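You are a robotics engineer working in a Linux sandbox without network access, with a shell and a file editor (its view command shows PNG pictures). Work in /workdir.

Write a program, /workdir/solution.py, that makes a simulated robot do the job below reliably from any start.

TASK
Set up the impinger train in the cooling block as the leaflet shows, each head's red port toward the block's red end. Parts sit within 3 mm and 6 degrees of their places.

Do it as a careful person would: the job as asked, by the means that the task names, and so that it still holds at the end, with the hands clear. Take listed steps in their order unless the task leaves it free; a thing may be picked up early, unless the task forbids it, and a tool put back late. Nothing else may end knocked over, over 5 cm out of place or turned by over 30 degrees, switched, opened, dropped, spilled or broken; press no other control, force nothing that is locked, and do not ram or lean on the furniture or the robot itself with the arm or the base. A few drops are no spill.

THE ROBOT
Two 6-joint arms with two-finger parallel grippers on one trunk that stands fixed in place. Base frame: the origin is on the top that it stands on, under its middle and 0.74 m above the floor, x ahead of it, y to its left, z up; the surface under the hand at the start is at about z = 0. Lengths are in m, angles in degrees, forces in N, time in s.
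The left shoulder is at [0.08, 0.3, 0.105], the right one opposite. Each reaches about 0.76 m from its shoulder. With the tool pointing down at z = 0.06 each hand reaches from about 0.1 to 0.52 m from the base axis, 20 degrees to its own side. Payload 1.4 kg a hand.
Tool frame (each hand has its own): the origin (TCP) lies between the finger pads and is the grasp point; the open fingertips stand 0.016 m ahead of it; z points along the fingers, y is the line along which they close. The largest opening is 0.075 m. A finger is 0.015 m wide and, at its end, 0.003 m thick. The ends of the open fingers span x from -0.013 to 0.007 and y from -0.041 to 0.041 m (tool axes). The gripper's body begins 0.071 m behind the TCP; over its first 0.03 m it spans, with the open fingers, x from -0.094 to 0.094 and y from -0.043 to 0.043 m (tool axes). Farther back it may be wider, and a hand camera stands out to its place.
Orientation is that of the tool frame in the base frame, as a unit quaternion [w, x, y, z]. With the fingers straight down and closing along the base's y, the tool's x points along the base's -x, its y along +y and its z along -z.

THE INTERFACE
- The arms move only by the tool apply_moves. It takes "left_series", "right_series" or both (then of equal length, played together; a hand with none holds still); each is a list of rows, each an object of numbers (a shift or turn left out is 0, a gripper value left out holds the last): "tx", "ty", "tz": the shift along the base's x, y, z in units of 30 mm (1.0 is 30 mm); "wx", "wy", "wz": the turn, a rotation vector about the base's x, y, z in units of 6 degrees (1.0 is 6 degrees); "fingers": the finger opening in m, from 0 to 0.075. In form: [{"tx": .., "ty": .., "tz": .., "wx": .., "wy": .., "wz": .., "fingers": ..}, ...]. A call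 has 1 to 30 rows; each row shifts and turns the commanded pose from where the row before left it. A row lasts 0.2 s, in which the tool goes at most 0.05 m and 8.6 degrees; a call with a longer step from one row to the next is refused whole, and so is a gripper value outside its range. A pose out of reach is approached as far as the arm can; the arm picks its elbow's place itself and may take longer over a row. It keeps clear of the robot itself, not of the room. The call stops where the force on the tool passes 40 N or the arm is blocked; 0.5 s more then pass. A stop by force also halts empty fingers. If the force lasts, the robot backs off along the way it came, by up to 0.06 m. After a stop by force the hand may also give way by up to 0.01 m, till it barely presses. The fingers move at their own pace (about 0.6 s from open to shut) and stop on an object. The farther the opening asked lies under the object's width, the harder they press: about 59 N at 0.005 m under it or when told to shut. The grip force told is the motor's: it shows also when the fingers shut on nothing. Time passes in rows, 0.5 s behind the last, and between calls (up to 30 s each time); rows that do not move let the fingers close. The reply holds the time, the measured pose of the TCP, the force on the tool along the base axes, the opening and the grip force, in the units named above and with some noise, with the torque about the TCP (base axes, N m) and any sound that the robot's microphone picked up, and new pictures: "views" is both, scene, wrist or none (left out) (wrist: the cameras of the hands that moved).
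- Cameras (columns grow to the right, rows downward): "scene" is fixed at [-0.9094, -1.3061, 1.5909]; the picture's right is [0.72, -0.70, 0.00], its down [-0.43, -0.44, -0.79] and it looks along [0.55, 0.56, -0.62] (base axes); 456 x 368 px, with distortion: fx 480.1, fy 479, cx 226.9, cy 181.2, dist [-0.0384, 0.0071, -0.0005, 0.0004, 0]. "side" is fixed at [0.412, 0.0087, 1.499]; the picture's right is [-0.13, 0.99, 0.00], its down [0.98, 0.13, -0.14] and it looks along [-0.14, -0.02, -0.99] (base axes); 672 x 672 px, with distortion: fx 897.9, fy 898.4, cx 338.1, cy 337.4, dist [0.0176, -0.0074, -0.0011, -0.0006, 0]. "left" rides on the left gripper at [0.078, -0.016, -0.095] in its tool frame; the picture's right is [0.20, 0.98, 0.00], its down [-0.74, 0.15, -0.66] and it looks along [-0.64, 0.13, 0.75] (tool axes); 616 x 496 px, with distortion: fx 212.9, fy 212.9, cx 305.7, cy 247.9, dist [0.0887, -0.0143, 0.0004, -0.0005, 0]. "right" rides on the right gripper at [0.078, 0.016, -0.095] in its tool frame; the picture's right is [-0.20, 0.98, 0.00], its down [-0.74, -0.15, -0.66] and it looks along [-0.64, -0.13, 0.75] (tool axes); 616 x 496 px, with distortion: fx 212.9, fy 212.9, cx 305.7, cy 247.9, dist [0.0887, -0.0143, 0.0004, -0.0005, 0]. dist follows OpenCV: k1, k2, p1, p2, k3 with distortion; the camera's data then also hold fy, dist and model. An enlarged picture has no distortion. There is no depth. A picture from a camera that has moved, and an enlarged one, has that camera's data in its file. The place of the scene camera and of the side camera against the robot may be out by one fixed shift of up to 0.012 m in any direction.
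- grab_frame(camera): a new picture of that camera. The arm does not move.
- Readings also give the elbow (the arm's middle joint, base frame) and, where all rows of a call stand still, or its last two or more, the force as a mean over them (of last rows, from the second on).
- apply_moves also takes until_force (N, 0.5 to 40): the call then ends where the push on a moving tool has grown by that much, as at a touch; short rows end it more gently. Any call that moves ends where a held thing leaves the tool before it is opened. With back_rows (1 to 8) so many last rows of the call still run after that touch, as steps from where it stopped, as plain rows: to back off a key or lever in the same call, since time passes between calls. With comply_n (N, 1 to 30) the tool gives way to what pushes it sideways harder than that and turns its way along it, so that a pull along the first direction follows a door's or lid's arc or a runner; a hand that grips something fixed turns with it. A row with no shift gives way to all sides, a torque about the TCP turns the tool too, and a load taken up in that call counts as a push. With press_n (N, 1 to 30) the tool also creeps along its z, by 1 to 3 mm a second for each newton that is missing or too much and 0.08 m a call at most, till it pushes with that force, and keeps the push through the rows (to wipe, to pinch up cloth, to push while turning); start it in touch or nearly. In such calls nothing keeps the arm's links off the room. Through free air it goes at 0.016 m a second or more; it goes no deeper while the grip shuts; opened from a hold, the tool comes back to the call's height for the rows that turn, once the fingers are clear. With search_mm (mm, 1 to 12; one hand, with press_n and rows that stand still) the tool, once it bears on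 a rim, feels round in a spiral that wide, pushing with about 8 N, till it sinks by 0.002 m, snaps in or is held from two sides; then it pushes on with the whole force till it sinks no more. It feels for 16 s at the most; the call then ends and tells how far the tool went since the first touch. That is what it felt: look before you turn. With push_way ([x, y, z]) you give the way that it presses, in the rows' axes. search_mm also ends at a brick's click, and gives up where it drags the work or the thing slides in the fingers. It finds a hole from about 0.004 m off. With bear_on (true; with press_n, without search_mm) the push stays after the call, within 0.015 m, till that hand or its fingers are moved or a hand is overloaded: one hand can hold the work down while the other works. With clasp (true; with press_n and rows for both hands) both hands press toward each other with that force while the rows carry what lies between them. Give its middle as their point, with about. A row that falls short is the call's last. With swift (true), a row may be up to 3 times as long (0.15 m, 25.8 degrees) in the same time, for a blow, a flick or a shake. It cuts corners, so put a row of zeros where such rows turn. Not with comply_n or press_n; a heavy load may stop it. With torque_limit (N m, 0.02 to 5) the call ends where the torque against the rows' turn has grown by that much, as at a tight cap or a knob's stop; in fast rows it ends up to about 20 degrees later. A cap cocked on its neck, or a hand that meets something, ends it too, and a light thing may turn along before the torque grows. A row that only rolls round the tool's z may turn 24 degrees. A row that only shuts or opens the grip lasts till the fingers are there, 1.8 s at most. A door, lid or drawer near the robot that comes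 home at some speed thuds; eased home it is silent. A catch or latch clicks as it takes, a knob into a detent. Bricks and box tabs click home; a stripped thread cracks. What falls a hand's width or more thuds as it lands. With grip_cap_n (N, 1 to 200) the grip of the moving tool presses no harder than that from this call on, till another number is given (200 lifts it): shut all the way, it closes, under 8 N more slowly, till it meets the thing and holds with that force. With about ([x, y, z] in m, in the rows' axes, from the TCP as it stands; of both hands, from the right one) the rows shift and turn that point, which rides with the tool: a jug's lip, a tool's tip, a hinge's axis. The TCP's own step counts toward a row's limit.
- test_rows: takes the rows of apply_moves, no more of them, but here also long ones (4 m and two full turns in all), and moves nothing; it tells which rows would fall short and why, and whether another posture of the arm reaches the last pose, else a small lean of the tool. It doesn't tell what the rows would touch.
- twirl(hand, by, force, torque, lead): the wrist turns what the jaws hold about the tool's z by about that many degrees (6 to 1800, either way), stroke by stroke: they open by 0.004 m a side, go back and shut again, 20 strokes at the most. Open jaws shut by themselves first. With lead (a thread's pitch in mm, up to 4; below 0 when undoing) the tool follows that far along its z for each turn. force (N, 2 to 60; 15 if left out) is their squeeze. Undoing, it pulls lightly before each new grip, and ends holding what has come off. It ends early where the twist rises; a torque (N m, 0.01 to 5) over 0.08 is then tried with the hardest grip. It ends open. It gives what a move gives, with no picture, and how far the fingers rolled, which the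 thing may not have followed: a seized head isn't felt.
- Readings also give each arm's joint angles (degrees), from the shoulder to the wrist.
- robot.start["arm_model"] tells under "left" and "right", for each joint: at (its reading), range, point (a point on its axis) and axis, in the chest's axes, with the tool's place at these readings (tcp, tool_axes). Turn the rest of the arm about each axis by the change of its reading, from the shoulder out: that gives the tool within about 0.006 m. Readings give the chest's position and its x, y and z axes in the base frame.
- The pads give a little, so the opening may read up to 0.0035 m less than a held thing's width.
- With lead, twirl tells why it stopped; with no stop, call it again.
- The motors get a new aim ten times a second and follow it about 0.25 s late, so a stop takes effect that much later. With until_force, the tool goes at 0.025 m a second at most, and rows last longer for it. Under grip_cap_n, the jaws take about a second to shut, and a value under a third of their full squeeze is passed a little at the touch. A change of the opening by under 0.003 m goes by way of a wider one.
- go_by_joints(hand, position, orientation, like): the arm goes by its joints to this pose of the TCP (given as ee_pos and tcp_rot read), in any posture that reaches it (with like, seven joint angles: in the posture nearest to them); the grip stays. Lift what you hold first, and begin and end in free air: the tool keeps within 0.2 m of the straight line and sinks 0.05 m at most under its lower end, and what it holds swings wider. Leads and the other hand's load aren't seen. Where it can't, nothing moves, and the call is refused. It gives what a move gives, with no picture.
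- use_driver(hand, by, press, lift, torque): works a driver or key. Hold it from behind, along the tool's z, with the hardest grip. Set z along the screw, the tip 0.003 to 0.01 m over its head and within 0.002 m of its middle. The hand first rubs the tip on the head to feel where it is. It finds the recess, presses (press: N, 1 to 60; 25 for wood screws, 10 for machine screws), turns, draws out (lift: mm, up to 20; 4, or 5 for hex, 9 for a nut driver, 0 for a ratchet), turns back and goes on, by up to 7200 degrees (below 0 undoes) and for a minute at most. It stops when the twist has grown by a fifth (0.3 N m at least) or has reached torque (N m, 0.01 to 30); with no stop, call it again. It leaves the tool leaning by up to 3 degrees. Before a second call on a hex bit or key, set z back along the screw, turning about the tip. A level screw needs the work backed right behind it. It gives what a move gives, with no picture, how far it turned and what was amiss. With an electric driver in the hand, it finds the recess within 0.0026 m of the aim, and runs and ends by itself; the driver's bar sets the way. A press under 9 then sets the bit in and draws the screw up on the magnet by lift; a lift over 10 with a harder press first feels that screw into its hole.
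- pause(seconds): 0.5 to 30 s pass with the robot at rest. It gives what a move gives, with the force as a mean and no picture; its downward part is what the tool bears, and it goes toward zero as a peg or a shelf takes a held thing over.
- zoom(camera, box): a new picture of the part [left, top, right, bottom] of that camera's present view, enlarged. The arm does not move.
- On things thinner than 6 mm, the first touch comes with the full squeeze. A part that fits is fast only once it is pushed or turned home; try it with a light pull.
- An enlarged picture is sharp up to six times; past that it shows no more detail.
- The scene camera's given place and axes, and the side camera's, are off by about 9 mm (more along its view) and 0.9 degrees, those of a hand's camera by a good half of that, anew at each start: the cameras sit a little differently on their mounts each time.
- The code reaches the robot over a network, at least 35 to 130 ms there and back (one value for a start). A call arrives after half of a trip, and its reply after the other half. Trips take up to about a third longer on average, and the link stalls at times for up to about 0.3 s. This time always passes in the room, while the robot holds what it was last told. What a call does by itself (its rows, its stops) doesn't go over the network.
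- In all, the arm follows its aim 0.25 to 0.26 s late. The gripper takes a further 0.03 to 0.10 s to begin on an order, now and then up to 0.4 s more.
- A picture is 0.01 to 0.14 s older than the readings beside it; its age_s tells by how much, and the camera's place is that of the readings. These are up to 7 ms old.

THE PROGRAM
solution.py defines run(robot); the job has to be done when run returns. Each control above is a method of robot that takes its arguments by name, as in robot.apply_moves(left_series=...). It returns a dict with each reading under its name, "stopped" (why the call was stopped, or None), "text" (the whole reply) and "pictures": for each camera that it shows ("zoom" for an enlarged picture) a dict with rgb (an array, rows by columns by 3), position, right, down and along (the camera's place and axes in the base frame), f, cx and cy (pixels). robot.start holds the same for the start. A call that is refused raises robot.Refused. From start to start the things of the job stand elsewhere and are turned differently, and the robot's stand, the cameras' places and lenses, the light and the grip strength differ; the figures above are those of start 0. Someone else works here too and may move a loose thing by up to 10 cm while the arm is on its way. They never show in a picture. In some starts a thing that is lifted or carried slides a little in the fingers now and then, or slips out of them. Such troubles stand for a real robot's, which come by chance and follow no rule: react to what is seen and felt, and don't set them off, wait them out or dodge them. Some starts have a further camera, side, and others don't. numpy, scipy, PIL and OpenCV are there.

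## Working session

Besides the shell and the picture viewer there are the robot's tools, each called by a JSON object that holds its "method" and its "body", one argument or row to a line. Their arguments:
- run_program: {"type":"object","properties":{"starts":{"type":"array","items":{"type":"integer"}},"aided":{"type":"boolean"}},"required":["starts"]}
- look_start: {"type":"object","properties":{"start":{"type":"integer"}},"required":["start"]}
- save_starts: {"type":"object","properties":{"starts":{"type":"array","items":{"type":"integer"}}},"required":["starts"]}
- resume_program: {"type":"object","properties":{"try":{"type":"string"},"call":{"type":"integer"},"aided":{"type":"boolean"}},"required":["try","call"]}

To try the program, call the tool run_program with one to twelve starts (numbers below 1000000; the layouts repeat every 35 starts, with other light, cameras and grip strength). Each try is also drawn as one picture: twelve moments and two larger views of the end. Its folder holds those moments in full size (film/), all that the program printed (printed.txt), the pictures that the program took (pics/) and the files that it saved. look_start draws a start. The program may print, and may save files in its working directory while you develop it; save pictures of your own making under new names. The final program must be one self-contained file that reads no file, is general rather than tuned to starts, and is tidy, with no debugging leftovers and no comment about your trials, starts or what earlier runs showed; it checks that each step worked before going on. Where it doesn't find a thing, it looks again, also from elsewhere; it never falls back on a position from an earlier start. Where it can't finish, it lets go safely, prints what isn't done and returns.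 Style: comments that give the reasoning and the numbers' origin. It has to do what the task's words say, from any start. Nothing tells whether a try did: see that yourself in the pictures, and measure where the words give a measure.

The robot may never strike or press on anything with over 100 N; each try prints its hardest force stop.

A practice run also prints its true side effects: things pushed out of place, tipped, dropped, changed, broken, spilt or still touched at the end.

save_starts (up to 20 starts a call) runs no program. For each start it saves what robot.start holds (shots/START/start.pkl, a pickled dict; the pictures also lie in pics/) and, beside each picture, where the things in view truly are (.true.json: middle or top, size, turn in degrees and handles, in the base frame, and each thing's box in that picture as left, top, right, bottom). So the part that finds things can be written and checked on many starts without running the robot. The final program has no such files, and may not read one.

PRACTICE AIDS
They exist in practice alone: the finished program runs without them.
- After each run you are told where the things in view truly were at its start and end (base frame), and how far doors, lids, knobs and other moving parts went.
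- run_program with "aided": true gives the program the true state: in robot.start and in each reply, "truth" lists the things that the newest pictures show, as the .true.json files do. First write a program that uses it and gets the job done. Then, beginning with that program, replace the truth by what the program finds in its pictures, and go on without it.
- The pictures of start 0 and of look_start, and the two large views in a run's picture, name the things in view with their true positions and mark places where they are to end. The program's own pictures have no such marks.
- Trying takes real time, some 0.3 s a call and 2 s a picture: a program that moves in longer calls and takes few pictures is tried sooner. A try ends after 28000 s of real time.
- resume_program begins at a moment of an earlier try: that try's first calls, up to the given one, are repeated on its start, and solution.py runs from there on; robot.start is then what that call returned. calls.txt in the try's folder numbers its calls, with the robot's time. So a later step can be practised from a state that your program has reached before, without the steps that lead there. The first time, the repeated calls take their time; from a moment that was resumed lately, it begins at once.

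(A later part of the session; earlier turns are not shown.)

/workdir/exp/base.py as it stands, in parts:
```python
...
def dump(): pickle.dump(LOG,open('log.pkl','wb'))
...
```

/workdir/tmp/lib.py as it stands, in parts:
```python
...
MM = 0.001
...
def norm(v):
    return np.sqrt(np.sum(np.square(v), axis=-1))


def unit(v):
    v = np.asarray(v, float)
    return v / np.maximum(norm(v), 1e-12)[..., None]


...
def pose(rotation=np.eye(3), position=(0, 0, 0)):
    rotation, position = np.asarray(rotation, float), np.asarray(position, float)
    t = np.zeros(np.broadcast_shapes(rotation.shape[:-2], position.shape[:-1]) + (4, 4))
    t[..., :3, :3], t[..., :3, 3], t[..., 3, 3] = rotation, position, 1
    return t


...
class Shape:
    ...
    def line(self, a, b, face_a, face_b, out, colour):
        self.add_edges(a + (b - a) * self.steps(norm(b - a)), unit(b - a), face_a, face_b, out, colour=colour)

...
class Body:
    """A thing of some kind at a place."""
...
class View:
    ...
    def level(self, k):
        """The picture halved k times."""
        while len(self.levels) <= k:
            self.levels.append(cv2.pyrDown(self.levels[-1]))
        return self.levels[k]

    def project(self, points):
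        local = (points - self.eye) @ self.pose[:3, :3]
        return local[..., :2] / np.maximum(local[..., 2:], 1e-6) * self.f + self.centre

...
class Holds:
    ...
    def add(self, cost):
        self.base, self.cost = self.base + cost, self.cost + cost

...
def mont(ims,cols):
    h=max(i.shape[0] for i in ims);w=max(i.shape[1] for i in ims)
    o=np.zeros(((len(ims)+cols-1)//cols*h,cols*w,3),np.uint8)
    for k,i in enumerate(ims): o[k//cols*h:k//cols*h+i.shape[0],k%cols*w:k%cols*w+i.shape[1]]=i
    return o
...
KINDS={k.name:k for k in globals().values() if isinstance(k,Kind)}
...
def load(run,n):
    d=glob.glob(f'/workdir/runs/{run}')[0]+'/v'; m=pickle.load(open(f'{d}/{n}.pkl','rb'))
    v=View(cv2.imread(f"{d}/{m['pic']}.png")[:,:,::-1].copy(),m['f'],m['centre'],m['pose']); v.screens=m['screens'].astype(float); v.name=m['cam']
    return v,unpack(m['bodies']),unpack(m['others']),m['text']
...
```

```bash
cd /workdir; cat src/20_shape.py src/35_body.py src/40_fit.py
```

```text
# ---------------------------------------------------------------------------
# Shapes: boxes and cones serve for seeing, for hiding and for keeping clear
# ---------------------------------------------------------------------------

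ANY, WHITE, PALE, DARK, SLATE, RED, BLUE, GREEN, YELLOW, ORANGE, PINK, SKY = range(12)


def frame_along(z):
    """Some rotation whose third axis is z."""
    z = unit(z)
    x = unit(np.cross(EY if abs(z[1]) < 0.9 else EX, z))
    return np.c_[x, np.cross(z, x), z]


class Shape:
    """A rigid thing. It is described in mm and kept in m.

    An edge point is a row: place, tangent, the normals of its two faces, the
    way out of the coloured side, and that side's colour.
    """

    def __init__(self, spacing=1.5):
        self.spacing, self.rounded = spacing * MM, 0
        self.boxes, self.cones, self.edges, self.outlines, self.paint = [], [], [], [], []

    def steps(self, length, least=1):
        count = max(least, int(np.ceil(length / self.spacing - 0.01)))
        return (np.arange(count)[:, None] + 0.5) / count

    def add_edges(self, *columns, colour):
        rows = np.concatenate(np.broadcast_arrays(*columns), axis=1)
        self.edges.append(np.c_[rows, np.full(len(rows), colour)])

    def line(self, a, b, face_a, face_b, out, colour):
        self.add_edges(a + (b - a) * self.steps(norm(b - a)), unit(b - a), face_a, face_b, out, colour=colour)

    def box(self, middle, size, colour=None, turn=np.eye(3), rounded=0):
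        """A box; with a colour, its edges are looked for. Rounded edges show a little farther in."""
        middle, half = np.multiply(middle, MM), np.multiply(size, MM / 2)
        self.boxes.append((pose(turn, middle), half))
        if colour is None:
            return self
        self.rounded = max(self.rounded, 0.3 * rounded * MM)
        inner = half - 0.3 * rounded * MM
        for k, s, t in itertools.product(range(3), (-1, 1), (-1, 1)):
            i, j = (k + 1) % 3, (k + 2) % 3
            a, b = turn[:, i] * s, turn[:, j] * t
            centre, reach = middle + a * inner[i] + b * inner[j], turn[:, k] * (half[k] - rounded * MM)
            self.line(centre - reach, centre + reach, a, b, a + b, colour)
        return self

    def cone(self, a, b, radius_a, radius_b, colour=None):
        """A cut cone from a to b; with a colour, its two outlines are looked for."""
        a, b = np.multiply(a, MM), np.multiply(b, MM)
        length, radius, widening = norm(b - a), radius_a * MM, (radius_b - radius_a) * MM
        self.cones.append((pose(frame_along(b - a), a), np.array([length, radius, widening / length])))
        if colour is not None:
            t = self.steps(length)
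            self.outlines.append(np.c_[a + (b - a) * t, unit(b - a) + 0 * t, radius + widening * t,
                                       widening / length + 0 * t, colour + 0 * t])
        return self

    def turned(self, low, high, radius_low, radius_high, colour, rims=""):
        """A cone about the z axis, with a sharp rim at its "low" and/or "high" end."""
        self.cone(EZ * low, EZ * high, radius_low, radius_high, colour)
        slope = (radius_high - radius_low) / (high - low)
        if "low" in rims:
            self.ring(EZ * low, radius_low, colour, face=-EZ, slope=slope)
        if "high" in rims:
            self.ring(EZ * high, radius_high, colour, slope=slope)
        return self

    def ring(self, middle, radius, colour, face=EZ, slope=None, inside=True):
        """A circle round the z direction: drawn on a face, round a wall (no face), or a rim between both."""
        t = 2 * np.pi * self.steps(2 * np.pi * radius * MM, 8)
        out, along = np.cos(t) * EX + np.sin(t) * EY, np.cos(t) * EY - np.sin(t) * EX
        side = 1 if inside else -1
        if face is None:
            faces = out, out, EZ * side
        elif slope is None:
            faces = face, face, out * side
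        else:
            wall = unit(out - EZ * slope)
            faces = face, wall, face + wall
        self.add_edges(np.multiply(middle, MM) + out * radius * MM, along, *faces, colour=colour)
        return self

    def stripe(self, middle, half_a, half_b, colour):
        """A painted rectangle that faces the way of half_a x half_b."""
        middle, a, b = np.multiply([middle, half_a, half_b], MM)
        face = unit(np.cross(a, b))
        for out, reach in ((a, b), (-a, b), (b, a), (-b, a)):
            self.line(middle + out - reach, middle + out + reach, face, face, unit(out), colour)
        return self.dabs((middle + np.linspace(-0.7, 0.7, 4)[:, None] * a) / MM, colour, face)

    def dabs(self, places, colour, face=(0, 0, 0), skin=0):
        """Places that must show this colour from the side of their face, or from any side without one.

        With a skin, the colour is on a wall of that radius round the z axis.
        """
        self.paint += [np.r_[np.multiply(place, MM), face, skin * MM, colour] for place in places]
        return self

    def painted(self, eye):
        """The dabs for an eye (or many eyes) in the shape's frame: place, colour, facing."""
        sight = unit(eye[..., None, :] - self.paint[:, :3])
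        facing = np.sum(sight * self.paint[:, 3:6], -1) >= 0.25 * norm(self.paint[:, 3:6])
        return self.paint[:, :3] + unit(sight * [1, 1, 0]) * self.paint[:, 6:7], self.paint[:, 7].astype(int), facing

    def done(self):
        self.edges = np.concatenate(self.edges) if self.edges else np.zeros((0, 16))
        self.outlines = np.concatenate(self.outlines) if self.outlines else np.zeros((0, 9))
        self.paint = np.reshape(self.paint, (-1, 8))
        self.box_frames = inverse(np.reshape([b[0] for b in self.boxes], (-1, 4, 4)))
        self.box_halves = np.reshape([b[1] for b in self.boxes], (-1, 1, 3))
        self.cone_frames = inverse(np.reshape([c[0] for c in self.cones], (-1, 4, 4)))
        self.cone_sizes = np.reshape([c[1] for c in self.cones], (-1, 3)).T[..., None]
        self.corners = self.hull_points()
        self.low, self.high = self.corners.min(0), self.corners.max(0)
        self.middle = (self.low + self.high) / 2
        self.radius = norm(self.corners - self.middle).max()
        return self

    def balls(self):
        """The shape as something that is carried: its corners some millimetres apart, and balls along its rods."""
        apart = np.triu(cdist(self.corners, self.corners) < 2.5 * MM, 1)
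        keep = np.ones(len(apart), bool)
        for k in range(len(apart)):
            keep &= ~(apart[k] & keep[k])
        rods = [np.r_[apply(frame, EZ * z), r] for frame, (length, r, _) in self.cones
                for z in np.arange(r, length - r, max(r, 5 * MM))]
        return np.r_[np.c_[self.corners[keep], np.zeros(keep.sum())], np.reshape(rods, (-1, 4))]

    def hull_points(self):
        signs = np.array(list(itertools.product((-1, 1), repeat=3)))
        t = np.arange(12)[:, None] * np.pi / 6
        circle = np.cos(t) * EX + np.sin(t) * EY
        return np.concatenate([apply(frame, signs * half) for frame, half in self.boxes]
                              + [apply(frame, np.r_[circle * r, circle * (r + slope * length) + EZ * length])
                                 for frame, (length, r, slope) in self.cones])

    def contour(self, eye, every=1):
        """Edge points for an eye (or many eyes) in the shape's frame: place, tangent, way out, colour, facing."""
        eye = eye[..., None, :]
        e, o = self.edges[::every], self.outlines[::every]
        sight = unit(eye - e[:, :3])
        facing = np.maximum(np.sum(sight * e[:, 6:9], -1), np.sum(sight * e[:, 9:12], -1)) > 0.12
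        parts = [np.broadcast_arrays(e[:, :3], e[:, 3:6], e[:, 12:15], sight)[:3] + (facing,)]
        centre, axis, radius, slope = o[:, :3], o[:, 3:6], o[:, 6:7], o[:, 7:8]
        height = np.sum((eye - centre) * axis, -1, keepdims=True)
        across = eye - centre - height * axis
        cosine = (radius + slope * height) / np.maximum(norm(across), 1e-9)[..., None]
        across, sine = unit(across), np.sqrt(np.maximum(1 - cosine ** 2, 0))
        sideways = np.cross(axis, across) * sine
        for out in (across * cosine + sideways, across * cosine - sideways):
            parts.append((centre + radius * out, axis + slope * out, out, sine[..., 0] > 0.3))
        place, tangent, out = (np.concatenate([p[k] for p in parts], -2) for k in range(3))
        colour = np.r_[e[:, 15], o[:, 8], o[:, 8]].astype(int)
        return place, tangent, out, colour, np.concatenate([p[3] for p in parts], -1)

    @staticmethod
    def into(frames, points):
        return points @ np.swapaxes(frames[:, :3, :3], 1, 2) + frames[:, None, :3, 3]

    def hides(self, eye, points, grow):
        """Which sight lines from the points to the eye pass through the shape, grown by so much."""
        hidden = np.zeros(len(points), bool)
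        if self.boxes:
            p = self.into(self.box_frames, points)
            d = self.into(self.box_frames, eye[None]) - p + 1e-12
            a, b = (-self.box_halves - grow - p) / d, (self.box_halves + grow - p) / d
            hidden |= (np.maximum(np.minimum(a, b).max(-1), 0) < np.minimum(np.maximum(a, b).min(-1), 1)).any(0)
        if self.cones:
            p = self.into(self.cone_frames, points)
            d = self.into(self.cone_frames, eye[None]) - p + 1e-12
            length, radius, slope = self.cone_sizes
            a, b = (-grow - p[..., 2]) / d[..., 2], (length + grow - p[..., 2]) / d[..., 2]
            first, last = np.maximum(np.minimum(a, b), 0), np.minimum(np.maximum(a, b), 1)
            r, dr = radius + grow + slope * p[..., 2], slope * d[..., 2]
            square = d[..., 0] ** 2 + d[..., 1] ** 2 - dr ** 2 + 1e-18
            linear = p[..., 0] * d[..., 0] + p[..., 1] * d[..., 1] - r * dr
            constant = p[..., 0] ** 2 + p[..., 1] ** 2 - r ** 2
            t = np.stack([first, last, np.clip(-linear / square, first, last)])
            hidden |= ((((square * t + 2 * linear) * t).min(0) + constant < 0) & (first < last)).any(0)
        return hidden

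    def distance(self, points):
        """Distance of points from the surface, below 0 inside."""
        found = []
        if self.boxes:
            over = np.abs(self.into(self.box_frames, points)) - self.box_halves
            found.append(norm(np.maximum(over, 0)) + np.minimum(over.max(-1), 0))
        if self.cones:
            p = self.into(self.cone_frames, points)
            length, radius, slope = self.cone_sizes
            a = np.hypot(p[..., 0], p[..., 1]) - radius - slope * np.clip(p[..., 2], 0, length)
            b = np.abs(p[..., 2] - length / 2) - length / 2
            found.append(np.hypot(np.maximum(a, 0), np.maximum(b, 0)) + np.minimum(np.maximum(a, b), 0))
        return np.concatenate(found).min(0)


class Body:
    """A thing of some kind at a place."""

    def __init__(self, kind, place):
        self.kind, self.shape, self.pose = kind, kind.shape, place

    @property
    def middle(self):
        return apply(self.pose, self.shape.middle)

    @property
    def corners(self):
        return apply(self.pose, self.shape.corners)

    def at(self, place):
        return Body(self.kind, place)

    def distance(self, points):
        return self.shape.distance(apply(inverse(self.pose), points))


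def hidden(eye, points, bodies, grow):
    """Which points are hidden from the eye by any of the bodies."""
    result = np.zeros(len(points), bool)
    if not len(points):
        return result
    sight = points - eye
    length = norm(sight)
    for body in bodies:
        to_middle = body.middle - eye
        along = np.clip(sight @ to_middle / length, 0, length)
        near = ~result & (norm(to_middle - sight * (along / length)[:, None]) < body.shape.radius + abs(grow))
        if near.any():
            back = inverse(body.pose)
            result[near] = body.shape.hides(apply(back, eye), apply(back, points[near]), grow)
    return result


# ---------------------------------------------------------------------------
# The robot's own bulk, as balls (x, y, z, radius). Sizes (mm) are measured from pictures of it.
# ---------------------------------------------------------------------------

WIDE_OPEN = 75 * MM


def beads(a, b, radius, count):
    return np.c_[np.linspace(a, b, count), np.full(count, radius)] * MM


def finger_balls():
    """The finger on the tool's +y side when shut, with its carrier."""
    rows = []
    for z in (14.5, 12, 9, 5.5, 1.5, -3, -8.5, -15, -24, -36, -52, -72):
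        half = np.interp(z, [-55, -45, -13, 0, 16], [25, 21.7, 8, 5.5, 2.8]) / 2
        rows.append(beads([6.5 - half, half, z], [finger_back(z) + half, half, z], half * 1.08, 5))
    return np.concatenate(rows)


def finger_outline():
    """What a hand's camera sees of its open fingers."""
    shape = Shape(1).box([0, 0, 0], [0.01] * 3)
    corners = np.array([[-50.7, 2.15, -36], [-18.7, 0, 0], [-5.05, 0, 16], [6, 0, 16],
                        [6, 2.8, 16], [6.3, 5.45, 0], [6.6, 7.95, -13], [6.6, 21.7, -45]]) * MM + EY * WIDE_OPEN / 2
    for side in (1, -1):
        run = corners * [1, side, 1]
        for a, b, out in zip(run, run[1:], [-EY * side] * 3 + [EZ] + [EY * side] * 3):
            shape.line(a, b, EX, EX, out, DARK)
    return shape.dabs([[0, 0, 0]], DARK)


FINGER = finger_balls()
FINGERS = Kind("fingers", finger_outline(), ONE_WAY, [])
PALM = np.concatenate([beads([-83, y, -75], [-4, y, -75], 15, 5) for y in (-34, -11, 11, 34)]
                      + [beads([-82, 0, -97], [-82, 0, -97], 17, 1), beads([-44, 0, -105], [-44, 0, -166], 33, 3),
                         beads([-5, 0, -120], [62, 0, -117], 14, 4)])
CAMERA_CASE = beads([89, -18, -107], [89, 18, -107], 19, 2)  # of the left hand, of the right hand
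LINKS = [beads([0, 0, -80], [12, 0, 0], 50, 3),
         np.r_[beads([0, 0, 45], [0, 0, 215], 42, 5), beads([0, 0, 264], [0, 0, 264], 55, 1)],
         np.r_[beads([40, 0, 45], [40, 0, 45], 55, 1), beads([90, 0, 60], [245, 0, 60], 42, 5)],
         beads([35, 0, -30], [40, 0, -74], 42, 2)]
MAST = Kind("mast", Shape().turned(0, 50, 48, 48, None).turned(50, 100, 40, 34, None)
            .cone([0, 0, 70], [-330, 0, 620], 22, 22).cone([-330, 0, 620], [-330, 0, 900], 25, 25)
            .cone([-330, 0, 900], [-170, 0, 930], 30, 45).dabs([[0, 0, 0]], DARK), ONE_WAY, [])
FOOT_PLATE = Kind("foot plate", Shape().box([0, 0, 2.5], [76, 200, 5]).dabs([[0, 0, 0]], DARK), ONE_WAY, [])
# The robot refuses to bring a hand into this space round its feet and its mast (mapped with test_rows).
OWN_SPACE = Body(Kind("own space", Shape().box([60, 300, 30], [92, 216, 76]).box([60, -300, 30], [92, 216, 76])
                      .box([0, 0, 33], [110, 110, 66]).cone([0, 0, 79], [-330, 0, 850], 42, 66)
                      .dabs([[0, 0, 0]], ANY), ONE_WAY, []), pose())


def jaw_balls(opening):
    """Both fingers at one opening or at many."""
    one = FINGER + np.asarray(opening)[..., None, None] * [0, 0.5, 0, 0]
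    return np.concatenate([one, one * [1, -1, 1, 1]], -2)


def about_pads(rotation):
    """A turn, in tool axes, about the place where the pads hold most parts."""
    return pose(rotation, (EZ - rotation @ EZ) * 10 * MM)


def placed(frames, balls):
    """Balls carried into one frame or many."""
    centres = balls[..., :3] @ np.swapaxes(frames[..., :3, :3], -1, -2) + frames[..., None, :3, 3]
    return np.concatenate([centres, np.broadcast_to(balls[..., 3:], centres.shape[:-1] + (1,))], -1)


# ---------------------------------------------------------------------------
# Pictures, and fitting shapes to their edges
# ---------------------------------------------------------------------------

def colour_table():
    """How well each colour of a balanced picture (64 levels a channel) suits each named colour."""
    levels = (np.arange(64, dtype=np.float32) + 0.5) / 64
    cube = np.stack(np.meshgrid(levels, levels, levels, indexing="ij"), -1).reshape(-1, 1, 3)
    hue, vivid, bright = cv2.cvtColor(cube, cv2.COLOR_RGB2HSV)[:, 0].T

    def tint(middle, sure, never, pale, full):
        off = np.abs((hue - middle + 180) % 360 - 180)
        return ramp(off, never, sure) * ramp(vivid, pale, full) * ramp(vivid * bright, 0.04, 0.09)

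    # The bench is at hue 34 and a saturation of up to 0.5, so yellow and orange have to be more vivid than that.
    table = np.ones((12, len(hue)), np.float32)
    table[RED] = tint(358, 10, 19, 0.2, 0.36)
    table[BLUE] = tint(222, 18, 35, 0.24, 0.42)
    table[GREEN] = tint(130, 25, 50, 0.14, 0.3)
    table[YELLOW] = tint(47, 7, 13, 0.52, 0.68)
    table[ORANGE] = tint(24, 6, 12, 0.58, 0.72)
    table[PINK], table[SKY] = tint(355, 12, 20, 0.12, 0.22), tint(222, 18, 35, 0.16, 0.28)  # red and blue under a glare
    table[WHITE] = ramp(vivid, 0.32, 0.18) * ramp(bright, 0.26, 0.42)
    table[PALE] = ramp(vivid, 0.46, 0.32) * ramp(bright, 0.16, 0.26)  # white in the shade, lit by the bench
    table[DARK] = ramp(vivid * bright, 0.13, 0.07) * ramp(bright, 0.68, 0.5)
    table[SLATE] = ramp(np.abs(hue - 212), 60, 30) * ramp(vivid, 0.03, 0.09) * ramp(vivid, 0.55, 0.42)
    return table


COLOUR_TABLE = colour_table()


def colour_index(rgb):
    level = (rgb.astype(np.uint8) >> 2).astype(np.int32)
    return level[..., 0] << 12 | level[..., 1] << 6 | level[..., 2]


def screened(points, balls):
    """Which points lie behind any of the balls; both are given in a camera's frame."""
    if not len(points):
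        return np.zeros(0, bool)
    balls = balls[balls[:, 2] > 1.2 * balls[:, 3]]
    rays, far = unit(points), norm(balls[:, :3])
    seen_within = np.arcsin(np.minimum((balls[:, 3] + 0.8 * MM) / far, 1))
    middle = rays.mean(0)
    near = angle_between(balls[:, :3], middle) < angle_between(rays, middle).max() + seen_within
    behind = norm(points)[:, None] > (far - balls[:, 3])[near]
    return (behind & (rays @ unit(balls[near, :3]).T > np.cos(seen_within[near]))).any(1)


class View:
    """A picture without distortion, its camera's pose, and the parts of the robot that may be in its way."""

    def __init__(self, rgb, f, centre, place, robot=np.zeros((0, 4))):
        self.levels = [rgb]
        self.f, self.centre, self.pose = f, np.array(centre, float), place
        self.screens = placed(inverse(place), robot)
        self.size = np.array(rgb.shape[1::-1])

    @property
    def eye(self):
        return self.pose[:3, 3]

    def level(self, k):
        """The picture halved k times."""
        while len(self.levels) <= k:
            self.levels.append(cv2.pyrDown(self.levels[-1]))
        return self.levels[k]

    def project(self, points):
        local = (points - self.eye) @ self.pose[:3, :3]
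        return local[..., :2] / np.maximum(local[..., 2:], 1e-6) * self.f + self.centre

    def rays(self, pixels):
        flat = (np.asarray(pixels, float) - self.centre) / self.f
        return unit(np.concatenate([flat, np.ones_like(flat[..., :1])], -1) @ self.pose[:3, :3].T)

    def scale(self, point):
        """Pixels to the metre at that point."""
        return self.f / max((point - self.eye) @ self.pose[:3, 2], 0.02)

    def holds(self, pixels, border=2):
        return ((pixels > border) & (pixels < self.size - 1 - border)).all(-1)

    def blocked(self, points, bodies=()):
        """Which points the robot (kept in the camera's frame) or the bodies hide."""
        return screened(apply(inverse(self.pose), points), self.screens) | hidden(self.eye, points, bodies, -0.3 * MM)


class Edges:
    """Edges of a picture that may belong to the visible edge points of a body: up to three for each point."""

    def __init__(self, body, view, others, reach):
        self.body, self.view = body, view
        self.scale = view.scale(body.middle)
        reach = max(reach * self.scale, 3.0)
        self.pixel = 2 ** int(np.clip(np.ceil(np.log2(reach / 12)), 0, 3))
        eye = apply(inverse(body.pose), view.eye)
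        every = max(1, int(2.5 * self.pixel / (body.shape.spacing * self.scale)))
        place, tangent, out, colour, keep = body.shape.contour(eye, every)
        keep[keep] = ~body.shape.hides(eye, place[keep], -0.3 * MM - body.shape.rounded)
        self.possible = keep.sum()
        points = apply(body.pose, place)
        keep &= view.holds(view.project(points), 3 * self.pixel)
        keep[keep] = ~view.blocked(points[keep], [other for other in others if other is not body])
        self.points, self.colour, self.count = place[keep], colour[keep], int(keep.sum())
        if not self.count:
            return
        self.pixels = view.project(points[keep])
        along = unit(view.project(apply(body.pose, self.points + 1e-4 * tangent[keep])) - self.pixels)
        outward = view.project(apply(body.pose, self.points + 1e-4 * out[keep])) - self.pixels
        self.normal = along[:, ::-1] * [1, -1]
        self.normal *= np.where(np.sum(self.normal * outward, 1) < 0, -1, 1)[:, None]
        self.search(along, int(np.ceil(reach / self.pixel)) + 3)

    def search(self, along, half):
        image = self.view.level(int(np.log2(self.pixel)))
        line = self.pixels[:, None] / self.pixel + self.normal[:, None] * np.arange(-half, half + 1)[:, None]
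        profile = np.mean([cv2.remap(image, (line + along[:, None] * side).astype(np.float32), None,
                                     cv2.INTER_LINEAR, borderMode=cv2.BORDER_REPLICATE)
                           for side in (-1.2, 0, 1.2)], axis=0, dtype=np.float32)
        change = profile[:, 2:] - profile[:, :-2]
        grey = change.mean(-1)
        # A change of hue counts double: shadows and highlights change the brightness alone.
        slope = np.sqrt(grey ** 2 + 4 * np.mean((change - grey[..., None]) ** 2, -1))
        before, peak, after = slope[:, :-2], slope[:, 1:-1], slope[:, 2:]
        suits = COLOUR_TABLE[self.colour[:, None], colour_index(profile)]
        inner, outer = np.maximum(suits[:, :-4], suits[:, 1:-3]), suits[:, 4:]
        strength = peak ** 2 / (peak ** 2 + 10 ** 2) * (peak >= before) * (peak > after) * (0.08 + 0.92 * inner)
        strength *= np.where(self.colour[:, None] >= RED, 1 - 0.6 * outer, 1)
        exact = np.arange(2 - half, half - 1) + 0.5 * (before - after) / np.minimum(before - 2 * peak + after, -1e-6)
        best = np.argsort(-strength, axis=1)[:, :3]
        self.strength = np.take_along_axis(strength, best, 1)
        self.offset = np.clip(np.take_along_axis(exact, best, 1), -half, half) * self.pixel

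    def misses(self):
        """How far (pixels) each candidate lies outside its edge point, at the poses as they are now."""
        moved = self.view.project(apply(self.body.pose, self.points)) - self.pixels
        return self.offset - np.sum(moved * self.normal, 1)[:, None]

    def pulls(self, blur):
        """Each point's miss and weight, with candidates weighed by their nearness; and the width used."""
        width = max(blur * self.scale, 0.7 * self.pixel)
        misses = self.misses()
        weight = self.strength * np.exp(-0.5 * (misses / width) ** 2)
        total = weight.sum(1) + 1e-9
        return (weight * misses).sum(1) / total, total / (total + 0.15), width

    def agreement(self, blur=0.4 * MM):
        """For each point, from 0 to 1, how clearly the picture has an edge there."""
        width = max(blur * self.scale, 0.9 * self.pixel)
        return (self.strength * np.exp(-0.5 * (self.misses() / width) ** 2)).max(1)

    def slopes(self):
        """The points, and how their pixels move along the normals as they shift."""
        points = apply(self.body.pose, self.points)
        local = (points - self.view.eye) @ self.view.pose[:3, :3]
        inward = -np.sum(self.normal * local[:, :2], 1) / local[:, 2]
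        return points, np.c_[self.normal, inward] * (self.view.f / local[:, 2:]) @ self.view.pose[:3, :3].T


def doubt(shift, turn):
    """Information matrix of a pose that is known to so many mm and degrees (one number or three for each)."""
    return np.diag(1 / np.r_[np.ones(3) * shift * MM, np.ones(3) * turn * DEG] ** 2)


def fit(bodies, views, free, others=(), reach=4 * MM):
    """Move the free bodies and views till the bodies' edges lie on the pictures' edges.

    free maps each of them to the information that ties it to its present pose.
    Returns the last Edges and, for each free one, its covariance.
    """
    slot = {node: slice(6 * k, 6 * k + 6) for k, node in enumerate(free)}
    anchor = {node: node.pose for node in free}
    scene = list(bodies) + [other for other in others if other not in bodies]
    reaches = [reach / 2.2 ** k for k in range(8) if reach / 2.2 ** k > 1.2 * MM] + [0.9 * MM]
    for reach in reaches:
        found = [Edges(body, view, scene, reach) for body in bodies for view in views]
        found = [edges for edges in found if edges.count > 5]
        for blur in reach * np.array([0.5, 0.4, 0.3, 0.22, 0.16]):
            matrix, pull = np.zeros((6 * len(free),) * 2), np.zeros(6 * len(free))
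            for node, information in free.items():
                matrix[slot[node], slot[node]] = information
                pull[slot[node]] = information @ gap(node.pose, anchor[node])
            for edges in found:
                miss, weight, width = edges.pulls(blur)
                points, slope = edges.slopes()
                rows = np.zeros((edges.count, len(pull)))
                for node, sign in ((edges.body, 1), (edges.view, -1)):
                    if node in slot:
                        rows[:, slot[node]] = sign * np.c_[slope, np.cross(points - node.pose[:3, 3], slope)]
                # Neighbouring points err alike, so each counts as if it were twice as unsure as the width.
                weighed = rows.T * (weight / (2 * width) ** 2)
                matrix += weighed @ rows
                pull += weighed @ miss
            step = np.linalg.solve(matrix, pull)
            for node in free:
                node.pose = nudged(node.pose, step[slot[node]])
    spread = np.linalg.inv(matrix)
    return found, {node: spread[slot[node], slot[node]] for node in free}


def support(found, body):
    """The share of the body's visible edge points that have an edge, and how much of it the best view shows."""
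    own = [edges for edges in found if edges.body is body]
    if not own:
        return 0.0, 0.0
    return (float(np.concatenate([edges.agreement() for edges in own]).mean()),
            max(edges.count / edges.possible for edges in own))
```

```bash
cd /workdir; cat tmp/sh.py; cat exp/dev.py; cat exp/e6.py; cat build.sh; cat tmp/t53.py; ls runs | tail -20; df -h /workdir | tail -1
```

```text
from lib import *
size=int(sys.argv[1]); cols=int(sys.argv[2]); ims=[]
for a in sys.argv[3:]:
    if '_' in a: run=a.replace('_','_start') if 'start' not in a else a; continue
    crop=a.endswith('c'); raw=a.endswith('r'); al=a.endswith('a'); a=a.rstrip('cra')
    ns=range(int(a.split('-')[0]),int(a.split('-')[-1])+1)
    for n in ns:
        v,b,o,t=load(run,n); ims.append(overlay(v,[] if raw else b+[x for x in o if al],size,b[:1] if crop else None,o,f'{n} {v.name} {t}',balls=al))
cv2.imwrite('/workdir/tmp/o.png',mont(ims,cols))

import pickle,time,json,glob,sys,os
np.set_printoptions(precision=2,suppress=True,linewidth=170)
U6=np.r_[[MM]*3,[DEG]*3]
def mont(ims,cols):
    h=max(i.shape[0] for i in ims);w=max(i.shape[1] for i in ims)
    o=np.zeros(((len(ims)+cols-1)//cols*h,cols*w,3),np.uint8)
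    for k,i in enumerate(ims): o[k//cols*h:k//cols*h+i.shape[0],k%cols*w:k%cols*w+i.shape[1]]=i
    return o
def mkview(p): 
    T=pose(np.array([p['right'],p['down'],p['along']]).T,p['position']); u,_,vt=np.linalg.svd(T[:3,:3]); T[:3,:3]=u@vt
    return View(p['rgb'],p['f'],[p['cx'],p['cy']],T)
def overlay(view,bodies,size=None,crop=None,others=(),text=None,balls=False):
    lo,hi=np.zeros(2),view.size*1.
    if crop is not None:
        uv=view.project(np.concatenate([b.corners for b in crop])); uv=np.clip(uv,0,view.size); c=(uv.min(0)+uv.max(0))/2; h=(uv.max(0)-uv.min(0)).max()*.58+4; lo,hi=c-h,c+h
    k=1 if size is None else size/(hi-lo).max()
    im=cv2.warpAffine(view.level(0),np.array([[k,0,-lo[0]*k],[0,k,-lo[1]*k]]),tuple(int(x+.5) for x in (hi-lo)*k),flags=cv2.INTER_CUBIC)[:,:,::-1].copy()
    for b in bodies:
        e=Edges(b,view,list(bodies)+list(others),.001)
        if e.count:
            for p,a in zip((e.pixels-lo)*k,e.agreement()): cv2.circle(im,tuple(int(x*16) for x in p),12,(0,255,0) if a>.4 else (255,0,255),-1,cv2.LINE_AA,4)
    if balls:
        g=np.stack(np.meshgrid(np.arange(0,im.shape[1],2),np.arange(0,im.shape[0],2)),-1)
        m=view.blocked(view.eye+3*view.rays(g.reshape(-1,2)/k+lo)).reshape(g.shape[:2]).astype('u1')
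        cv2.drawContours(im,[c*2 for c in cv2.findContours(m,cv2.RETR_LIST,cv2.CHAIN_APPROX_NONE)[0]],-1,(0,255,255))
    if text: cv2.putText(im,text,(3,14),0,.45,(0,0,0),3); cv2.putText(im,text,(3,14),0,.45,(0,255,255),1)
    return im
def undist(p):
    K=np.array([[p['f'],0,p['cx']],[0,p['fy'],p['cy']],[0,0,1]]); K2=K.copy(); K2[1,1]=p['f']
    return mkview({**p,'rgb':cv2.undistort(p['rgb'],K,np.array(p['dist']),None,K2)})
DEV=dict(n=0,robot=None,t0=time.time(),dir='.',t=0,keep=True)
def NOTE(*a):
    with open(DEV['dir']+'/note.txt','a') as f:
        print('%4.0f %4.0f %3.0f c%d'%(DEV['t'],time.time()-DEV['t0'],time.process_time(),DEV.get('calls',0)),*[('%.2f'%x if isinstance(x,float) else x) for x in a],file=f)
KINDS={k.name:k for k in globals().values() if isinstance(k,Kind)}
def pack(bodies): return [(b.kind.name,b.pose) for b in bodies]
def unpack(L): return [Body(KINDS[k],T) for k,T in L]
def SHOW(view,bodies,text='',others=()):
    DEV['n']+=1; n=DEV['n']; d=DEV['dir']+'/v'; os.makedirs(d,exist_ok=True)
    if not hasattr(view,'saved'): view.saved=n; cv2.imwrite(f'{d}/{n}.png',view.level(0)[:,:,::-1],[cv2.IMWRITE_PNG_COMPRESSION,1])
    pickle.dump(dict(pic=view.saved,f=view.f,centre=view.centre,pose=view.pose,screens=view.screens.astype('f4'),cam=view.camera.name,bodies=pack(bodies),others=pack([o for o in others if o not in bodies]),text=text),open(f'{d}/{n}.pkl','wb'))
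    return f'#{n}'
def load(run,n):
    d=glob.glob(f'/workdir/runs/{run}')[0]+'/v'; m=pickle.load(open(f'{d}/{n}.pkl','rb'))
    v=View(cv2.imread(f"{d}/{m['pic']}.png")[:,:,::-1].copy(),m['f'],m['centre'],m['pose']); v.screens=m['screens'].astype(float); v.name=m['cam']
    return v,unpack(m['bodies']),unpack(m['others']),m['text']
def watchdog(seconds):
    import threading,traceback
    main=threading.current_thread().ident
    def bite():
        print('WATCHDOG'); traceback.print_stack(sys._current_frames()[main],file=sys.stdout); sys.stdout.flush(); os._exit(1)
    t=threading.Timer(seconds,bite); t.daemon=True; t.start()
class OutOfTime(BaseException): pass
class Spy:
    """logs every call; ends the run cleanly when real time is up"""
    def __init__(s,robot,limit): s.r=robot; s.start=robot.start; s.Refused=robot.Refused; s.limit=limit; s.f=open('moves.pkl','wb'); watchdog(limit+120); cv2.setNumThreads(1)
    def __getattr__(s,name):
        def call(**kw):
            if time.time()-DEV['t0']>s.limit: raise OutOfTime()
            r=getattr(s.r,name)(**kw); DEV['t']=r.get('t',DEV['t']); DEV['calls']=DEV.get('calls',0)+1; DEV['last']=r
            pickle.dump((name,kw,{k:v for k,v in r.items() if k!='pictures'}),s.f); s.f.flush()
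            return r
        return call
def SAVE(job):
    b=job.bench
    with open(DEV['dir']+'/states.pkl','ab') as f:
        pickle.dump(dict(call=DEV.get('calls',0),things=pack(b.things),train=[b.things.index(t) for t in job.train],arms=[(a.slip,a.chain.foot-a.told.foot,a.mount,a.load and b.things.index(a.load),a.grip,a.reading,a.opening) for a in b.arms],cams={c.name:c.place for c in b.cameras},unknown=[(u.shape.low,u.shape.high) for u in b.unknown]),f)
def records(path):
    out=[]
    with open(glob.glob(path)[0],'rb') as f:
        try:
            while True: out.append(pickle.load(f))
        except (EOFError,pickle.UnpicklingError): return out
def restore(job,st):
    b=job.bench; b.things=unpack(st['things']); b.block=next(t for t in b.things if t.kind is BLOCK)
    for a,(slip,shift,mount,load,grip,reading,opening) in zip(b.arms,st['arms']):
        a.correct(slip,shift); a.mount=mount; a.load=b.things[load] if load else None; a.grip=grip; a.reading=reading; a.opening=opening; a.width=opening+.002
    b.cameras=[c for c in b.cameras if c.name in st['cams']]
    for c in b.cameras: c.place=st['cams'][c.name]
    b.unknown=[slab(*u) for u in st['unknown']]
    job.planner=Planner(b); job.train=job.planner.train; job.train[:]=[b.things[i] for i in st['train']]
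real_run=run
def run(robot):
    try: real_run(Spy(robot,LIMIT))
    except OutOfTime: print('out of time')
    except Exception:
        import traceback; NOTE('CRASH',traceback.format_exc()); print(traceback.format_exc()[-400:])
    NOTE('END')
LIMIT=3300
# usage: build.sh exp/eN.py
(echo "import os; os.environ['OPENBLAS_NUM_THREADS']='1'"; cat src/*.py exp/dev.py $1) > solution.py; sh mk.sh; python3 -c "import solution"
from pl import *
job=job_at('017_start12',0); b=job.bench; rng=np.random.default_rng(1); out={}; t0=time.time()
for run in sorted(glob.glob('../runs/017_start*'))[int(sys.argv[2])::2]:
    run=run[8:]
    for f in sorted(glob.glob(f'../runs/{run}/v/*.pkl')):
        m=pickle.load(open(f,'rb')); n=int(os.path.basename(f)[:-4])
        if m['text'][:5]=='again' and m['cam'] in('left','right'):
            v,B,O,t=load(run,n); B=B[0]
            if norm(v.eye-B.middle)>.25: continue
            bel=B.at(nudged(B.pose,rng.normal(size=6)*np.repeat([4*MM,1.5*DEG],3))); v.pose=shifted(v.pose,EZ*rng.normal()*3*MM)
            mm,s=b.make_out(B.kind,[v],bel.middle,O,bel); out[run,n]=(B.kind.name,float(t[-4:]),mm)
pickle.dump(out,open(sys.argv[1]+sys.argv[2]+'.pkl','wb')); print(time.time()-t0,len(out))
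020_start25
020_start27
020_start28
020_start29
020_start32
020_start33
021_start22
021_start34
022_start0
022_start11
022_start14
022_start19
022_start20
022_start25
022_start26
022_start27
022_start29
022_start3
022_start31
022_start4
/dev/vda        252G   12G   70G  15% /
```

```bash
cd /workdir/tmp; cat pl.py; cat ed.py; cat > t70.py <<'E'
from lib import *
out={}
for run in sorted(glob.glob('../runs/02[012]_start*'))+sorted(glob.glob('../runs/017_start*')):
    run=run[8:]
    for f in sorted(glob.glob(f'../runs/{run}/v/*.pkl')):
        m=pickle.load(open(f,'rb')); n=int(os.path.basename(f)[:-4])
        if not m['bodies'] or m['cam'] not in('left','right'): continue
        k,T=m['bodies'][0]
        if k in('nozzle','nipple','bridge'):
            B=Body(KINDS[k],T); eye=m['pose'][:3,3]; d=norm(eye-B.middle); c=unit(eye-B.middle)@T[:3,2]
            out.setdefault(k,[]).append((run,n,m['text'],d,c,m['f']/d/1000))
pickle.dump(out,open('close.pkl','wb'))
for k,L in out.items():
    print(k,len(L))
    L=[l for l in L if abs(l[4])<.5 and l[3]<.2]
    print(len(L))
    for l in sorted(L,key=lambda l:l[3])[:16]: print(l[:3],np.round(l[3:],2))
E
python3 t70.py
```

```text
from lib import *
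class R: pass
def planner(run):
    s=int(run.split('start')[1]); r=R(); r.start=pickle.load(open(f'../shots/{s%35}/start.pkl','rb'))
    b=Bench(r); b.things=unpack(pickle.load(open(f'../runs/{run}/things.pkl','rb'))[0]); b.block=next(t for t in b.things if t.kind is BLOCK)
    b.search=lambda:0; b.survey(); return Planner(b)
def full(H):
    ik=np.isfinite(H.cost).sum()
    for _ in range(9):
        H2=H.cost.copy(); done=H.way>=0; H.cost[done]=np.inf; H.check(np.arange(H.cost.shape[1])); H.cost[done]=H2[done]
    return ik
def gname(kind,g):
    G=kind.grips[g]; return '%d:%d'%(round(kind.widths[g]/MM),round(angle_between(G[:3,2],-EZ)/DEG))
def report(H,kind,tag):
    ik=full(H); c=H.cost.min(0); d={}
    for g in np.flatnonzero(np.isfinite(c)): d[gname(kind,g)]=min(d.get(gname(kind,g),99),c[g])
    print(tag,H.room.arm.side,'ik',ik,'ok',np.isfinite(H.cost).sum(),' '.join('%s=%.1f'%kv for kv in sorted(d.items())))
def why(room,tool,opening):
    q,reach=room.arm.chain.solve(tool); balls=room.arm.balls(q,opening)[4:]
    o=[(getattr(getattr(t,'kind',0),'name','arm'),round(clearance(balls,[t]).min()/MM,1),int(clearance(balls,[t]).argmin())+4) for t in room.obstacles]
    return np.round(q/DEG),round(reach/DEG),[x for x in o if x[1]<10],round((balls[:,2]-balls[:,3]).min()/MM,1)
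def job_at(run,call=None):
    s=int(run.split('start')[1]); r=R(); r.start=pickle.load(open(f'../shots/{s if s<40 else s%35}/start.pkl','rb'))
    job=Job(r); S=records(f'/workdir/runs/{run}/states.pkl'); st=[x for x in S if call is None or x['call']<=call][-1] if call!=0 else S[0]; restore(job,st); DEV['dir']='/workdir/tmp'; return job
def sub(f,a,b,n=1):
    f='/workdir/src/'+f if not f.startswith('/') else f
    import glob; f=glob.glob(f+'*')[0]
    s=open(f).read(); assert s.count(a)>=1,(f,a); assert n==0 or s.count(a)==1,('many',f,a); open(f,'w').write(s.replace(a,b))
def between(f,a,b,new):
    f='/workdir/src/'+f if not f.startswith('/') else f
    import glob; f=glob.glob(f+'*')[0]
    s=open(f).read(); i=s.index(a); j=len(s) if b is None else s.index(b,i); open(f,'w').write(s[:i]+new+s[j:])
bridge 826
187
('017_start18', 260, 'load 1.33') [0.11 0.5  4.87]
('017_start18', 259, 'load 1.22') [0.11 0.5  4.98]
('017_start1', 256, 'load 1.22') [0.11 0.27 4.81]
('017_start1', 257, 'load 1.19') [0.11 0.27 4.81]
('017_start1', 258, 'measure') [0.11 0.28 3.65]
('017_start1', 260, 'measure') [0.12 0.27 3.67]
('017_start5', 264, 'load 1.13') [0.12 0.21 5.04]
('017_start5', 258, 'load 1.22') [0.12 0.21 5.06]
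('017_start5', 260, 'load 1.20') [0.12 0.21 5.04]
('022_start0', 282, 'load 1.35') [0.12 0.19 5.17]
('017_start5', 262, 'load 1.19') [0.12 0.18 5.03]
('022_start0', 283, 'load 1.26') [0.12 0.19 5.09]
('017_start5', 257, 'load 1.19') [0.12 0.21 5.07]
('017_start5', 259, 'measure') [0.12 0.2  3.52]
('017_start5', 263, 'measure') [0.12 0.17 3.51]
('017_start5', 261, 'measure') [0.12 0.21 3.49]
nipple 242
50
('017_start1', 313, 'load 0.80') [0.12 0.48 7.14]
('017_start1', 312, 'load 0.50') [0.12 0.47 7.22]
('022_start0', 319, 'measure') [0.12 0.33 5.65]
('022_start0', 317, 'load 0.92') [0.12 0.26 4.85]
('022_start0', 316, 'load 0.91') [0.12 0.25 6.67]
('022_start0', 318, 'measure') [0.12 0.25 4.83]
('022_start0', 321, 'measure') [0.12 0.34 5.88]
('022_start0', 315, 'load 1.00') [0.12 0.25 7.02]
('022_start4', 354, 'measure') [0.12 0.25 5.18]
('022_start4', 357, 'measure') [0.12 0.22 5.42]
('022_start4', 351, 'measure') [0.12 0.2  4.82]
('022_start4', 350, 'load 0.91') [0.12 0.14 6.57]
('022_start3', 278, 'measure') [0.12 0.38 5.94]
('022_start3', 275, 'measure') [0.12 0.4  5.42]
('022_start3', 273, 'measure') [0.13 0.29 5.14]
('022_start4', 349, 'load 0.77') [0.13 0.29 6.7 ]
nozzle 314
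73
('017_start18', 302, 'load 0.94') [ 0.12 -0.5   6.45]
('017_start18', 301, 'load 0.81') [ 0.12 -0.5   6.37]
('017_start15', 269, 'load 0.82') [ 0.12 -0.48  6.51]
('017_start15', 270, 'load 0.99') [ 0.12 -0.47  6.43]
('017_start15', 274, 'measure') [ 0.12 -0.46  4.22]
('017_start18', 305, 'measure') [ 0.12 -0.49  4.33]
('017_start18', 303, 'measure') [ 0.12 -0.49  3.51]
('017_start15', 271, 'measure') [ 0.12 -0.46  3.54]
('022_start3', 261, 'measure') [0.12 0.21 4.35]
('022_start14', 258, 'load 0.92') [0.12 0.19 6.04]
('021_start34', 288, 'measure') [0.12 0.01 5.06]
('022_start3', 265, 'measure') [0.13 0.29 5.36]
('022_start3', 263, 'measure') [0.13 0.29 5.09]
('022_start14', 257, 'load 0.90') [0.13 0.19 6.21]
('021_start34', 284, 'measure') [0.13 0.03 4.57]
('021_start34', 286, 'measure') [0.13 0.03 5.02]
```

```bash
cd /workdir/tmp; cat > t71.py <<'E'
from lib import *
out=pickle.load(open('close.pkl','rb')); k=sys.argv[1]; ims=[]
L=[l for l in out[k] if abs(l[4])<.3 and l[3]<.22]
seen=set(); L2=[]
for l in sorted(L,key=lambda l:abs(l[4])+2*l[3]):
    if (l[0],round(l[4]*8)) not in seen: seen.add((l[0],round(l[4]*8))); L2.append(l)
S=9
for run,n,t,d,c,sc in L2[:12]:
    v,B,O,t=load(run,n); B=B[0]; z=B.pose[:3,2]; x=unit(np.cross(z,v.eye-B.middle))
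    X,Z=np.meshgrid(np.arange(-14,14,1/S),np.arange(47,-4,-1/S))
    P=B.pose[:3,3]+X[...,None]*x*MM+Z[...,None]*z*MM
    im=cv2.remap(v.level(0),v.project(P).astype('f4'),None,cv2.INTER_CUBIC)[:,:,::-1].copy()
    for zz in range(0,46,5): cv2.line(im,(0,(47-zz)*S),(10,(47-zz)*S),(0,255,255)); cv2.putText(im,str(zz),(12,(47-zz)*S+4),0,.35,(0,255,255))
    for fr,(ln,r,sl) in B.shape.cones:
        for s in(1,-1):
            for t in np.arange(0,ln/MM+.01,1):
                cv2.circle(im,(int((14+s*(r/MM+sl*t))*S),int((47-fr[2,3]/MM-t)*S)),1,(0,255,0),-1)
    cv2.putText(im,f'{run[:3]}_{run[9:]} {n} {c:.2f}',(30,12),0,.4,(0,255,255)); ims.append(im)
cv2.imwrite('o.png',mont(ims,6))
E
python3 t71.py nozzle
```

```text
(no output)
```

View /workdir/tmp/o.png

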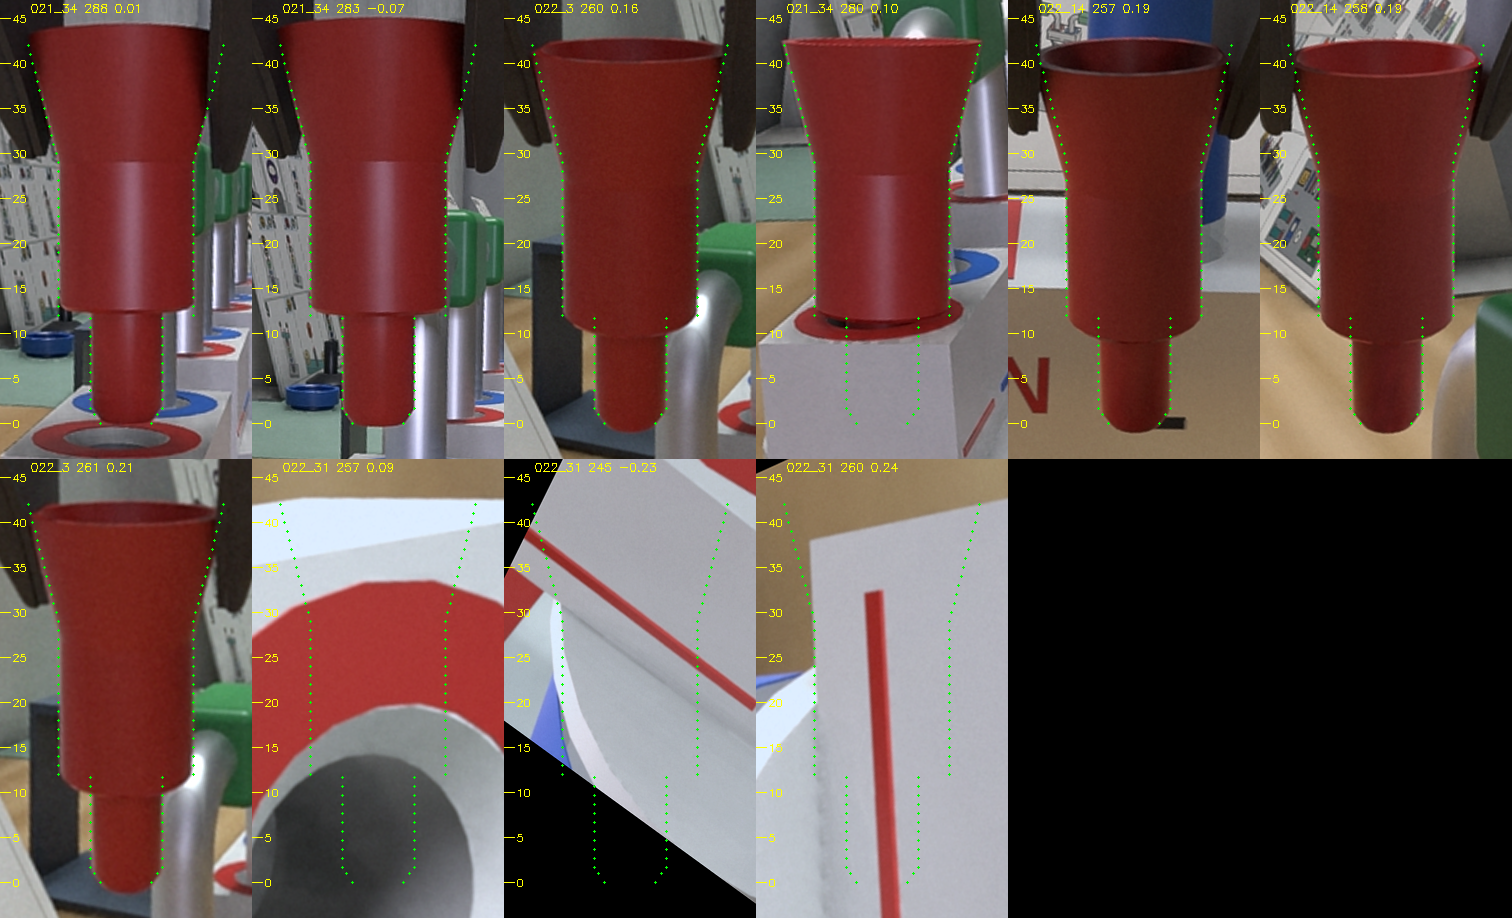

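```bash
cd /workdir/tmp; python3 t71.py nipple; python3 - <<'E'
import json,glob
s=set()
for f in glob.glob('/workdir/shots/*/pics/*side*.true.json')[:30]:
    d=json.load(open(f)); L=d if isinstance(d,list) else d.get('things',d)
    for t in L:
        if any(w in json.dumps(t) for w in('nozzle','nipple','bridge')): s.add((t.get('name'),tuple(t.get('size'))))
for x in sorted(s)[:60]: print(x)
E
```

```text
('bridge tube', (0.059, 0.013, 0.047))
('inlet nozzle', (0.022, 0.022, 0.042))
('outlet nipple', (0.016, 0.016, 0.042))
```

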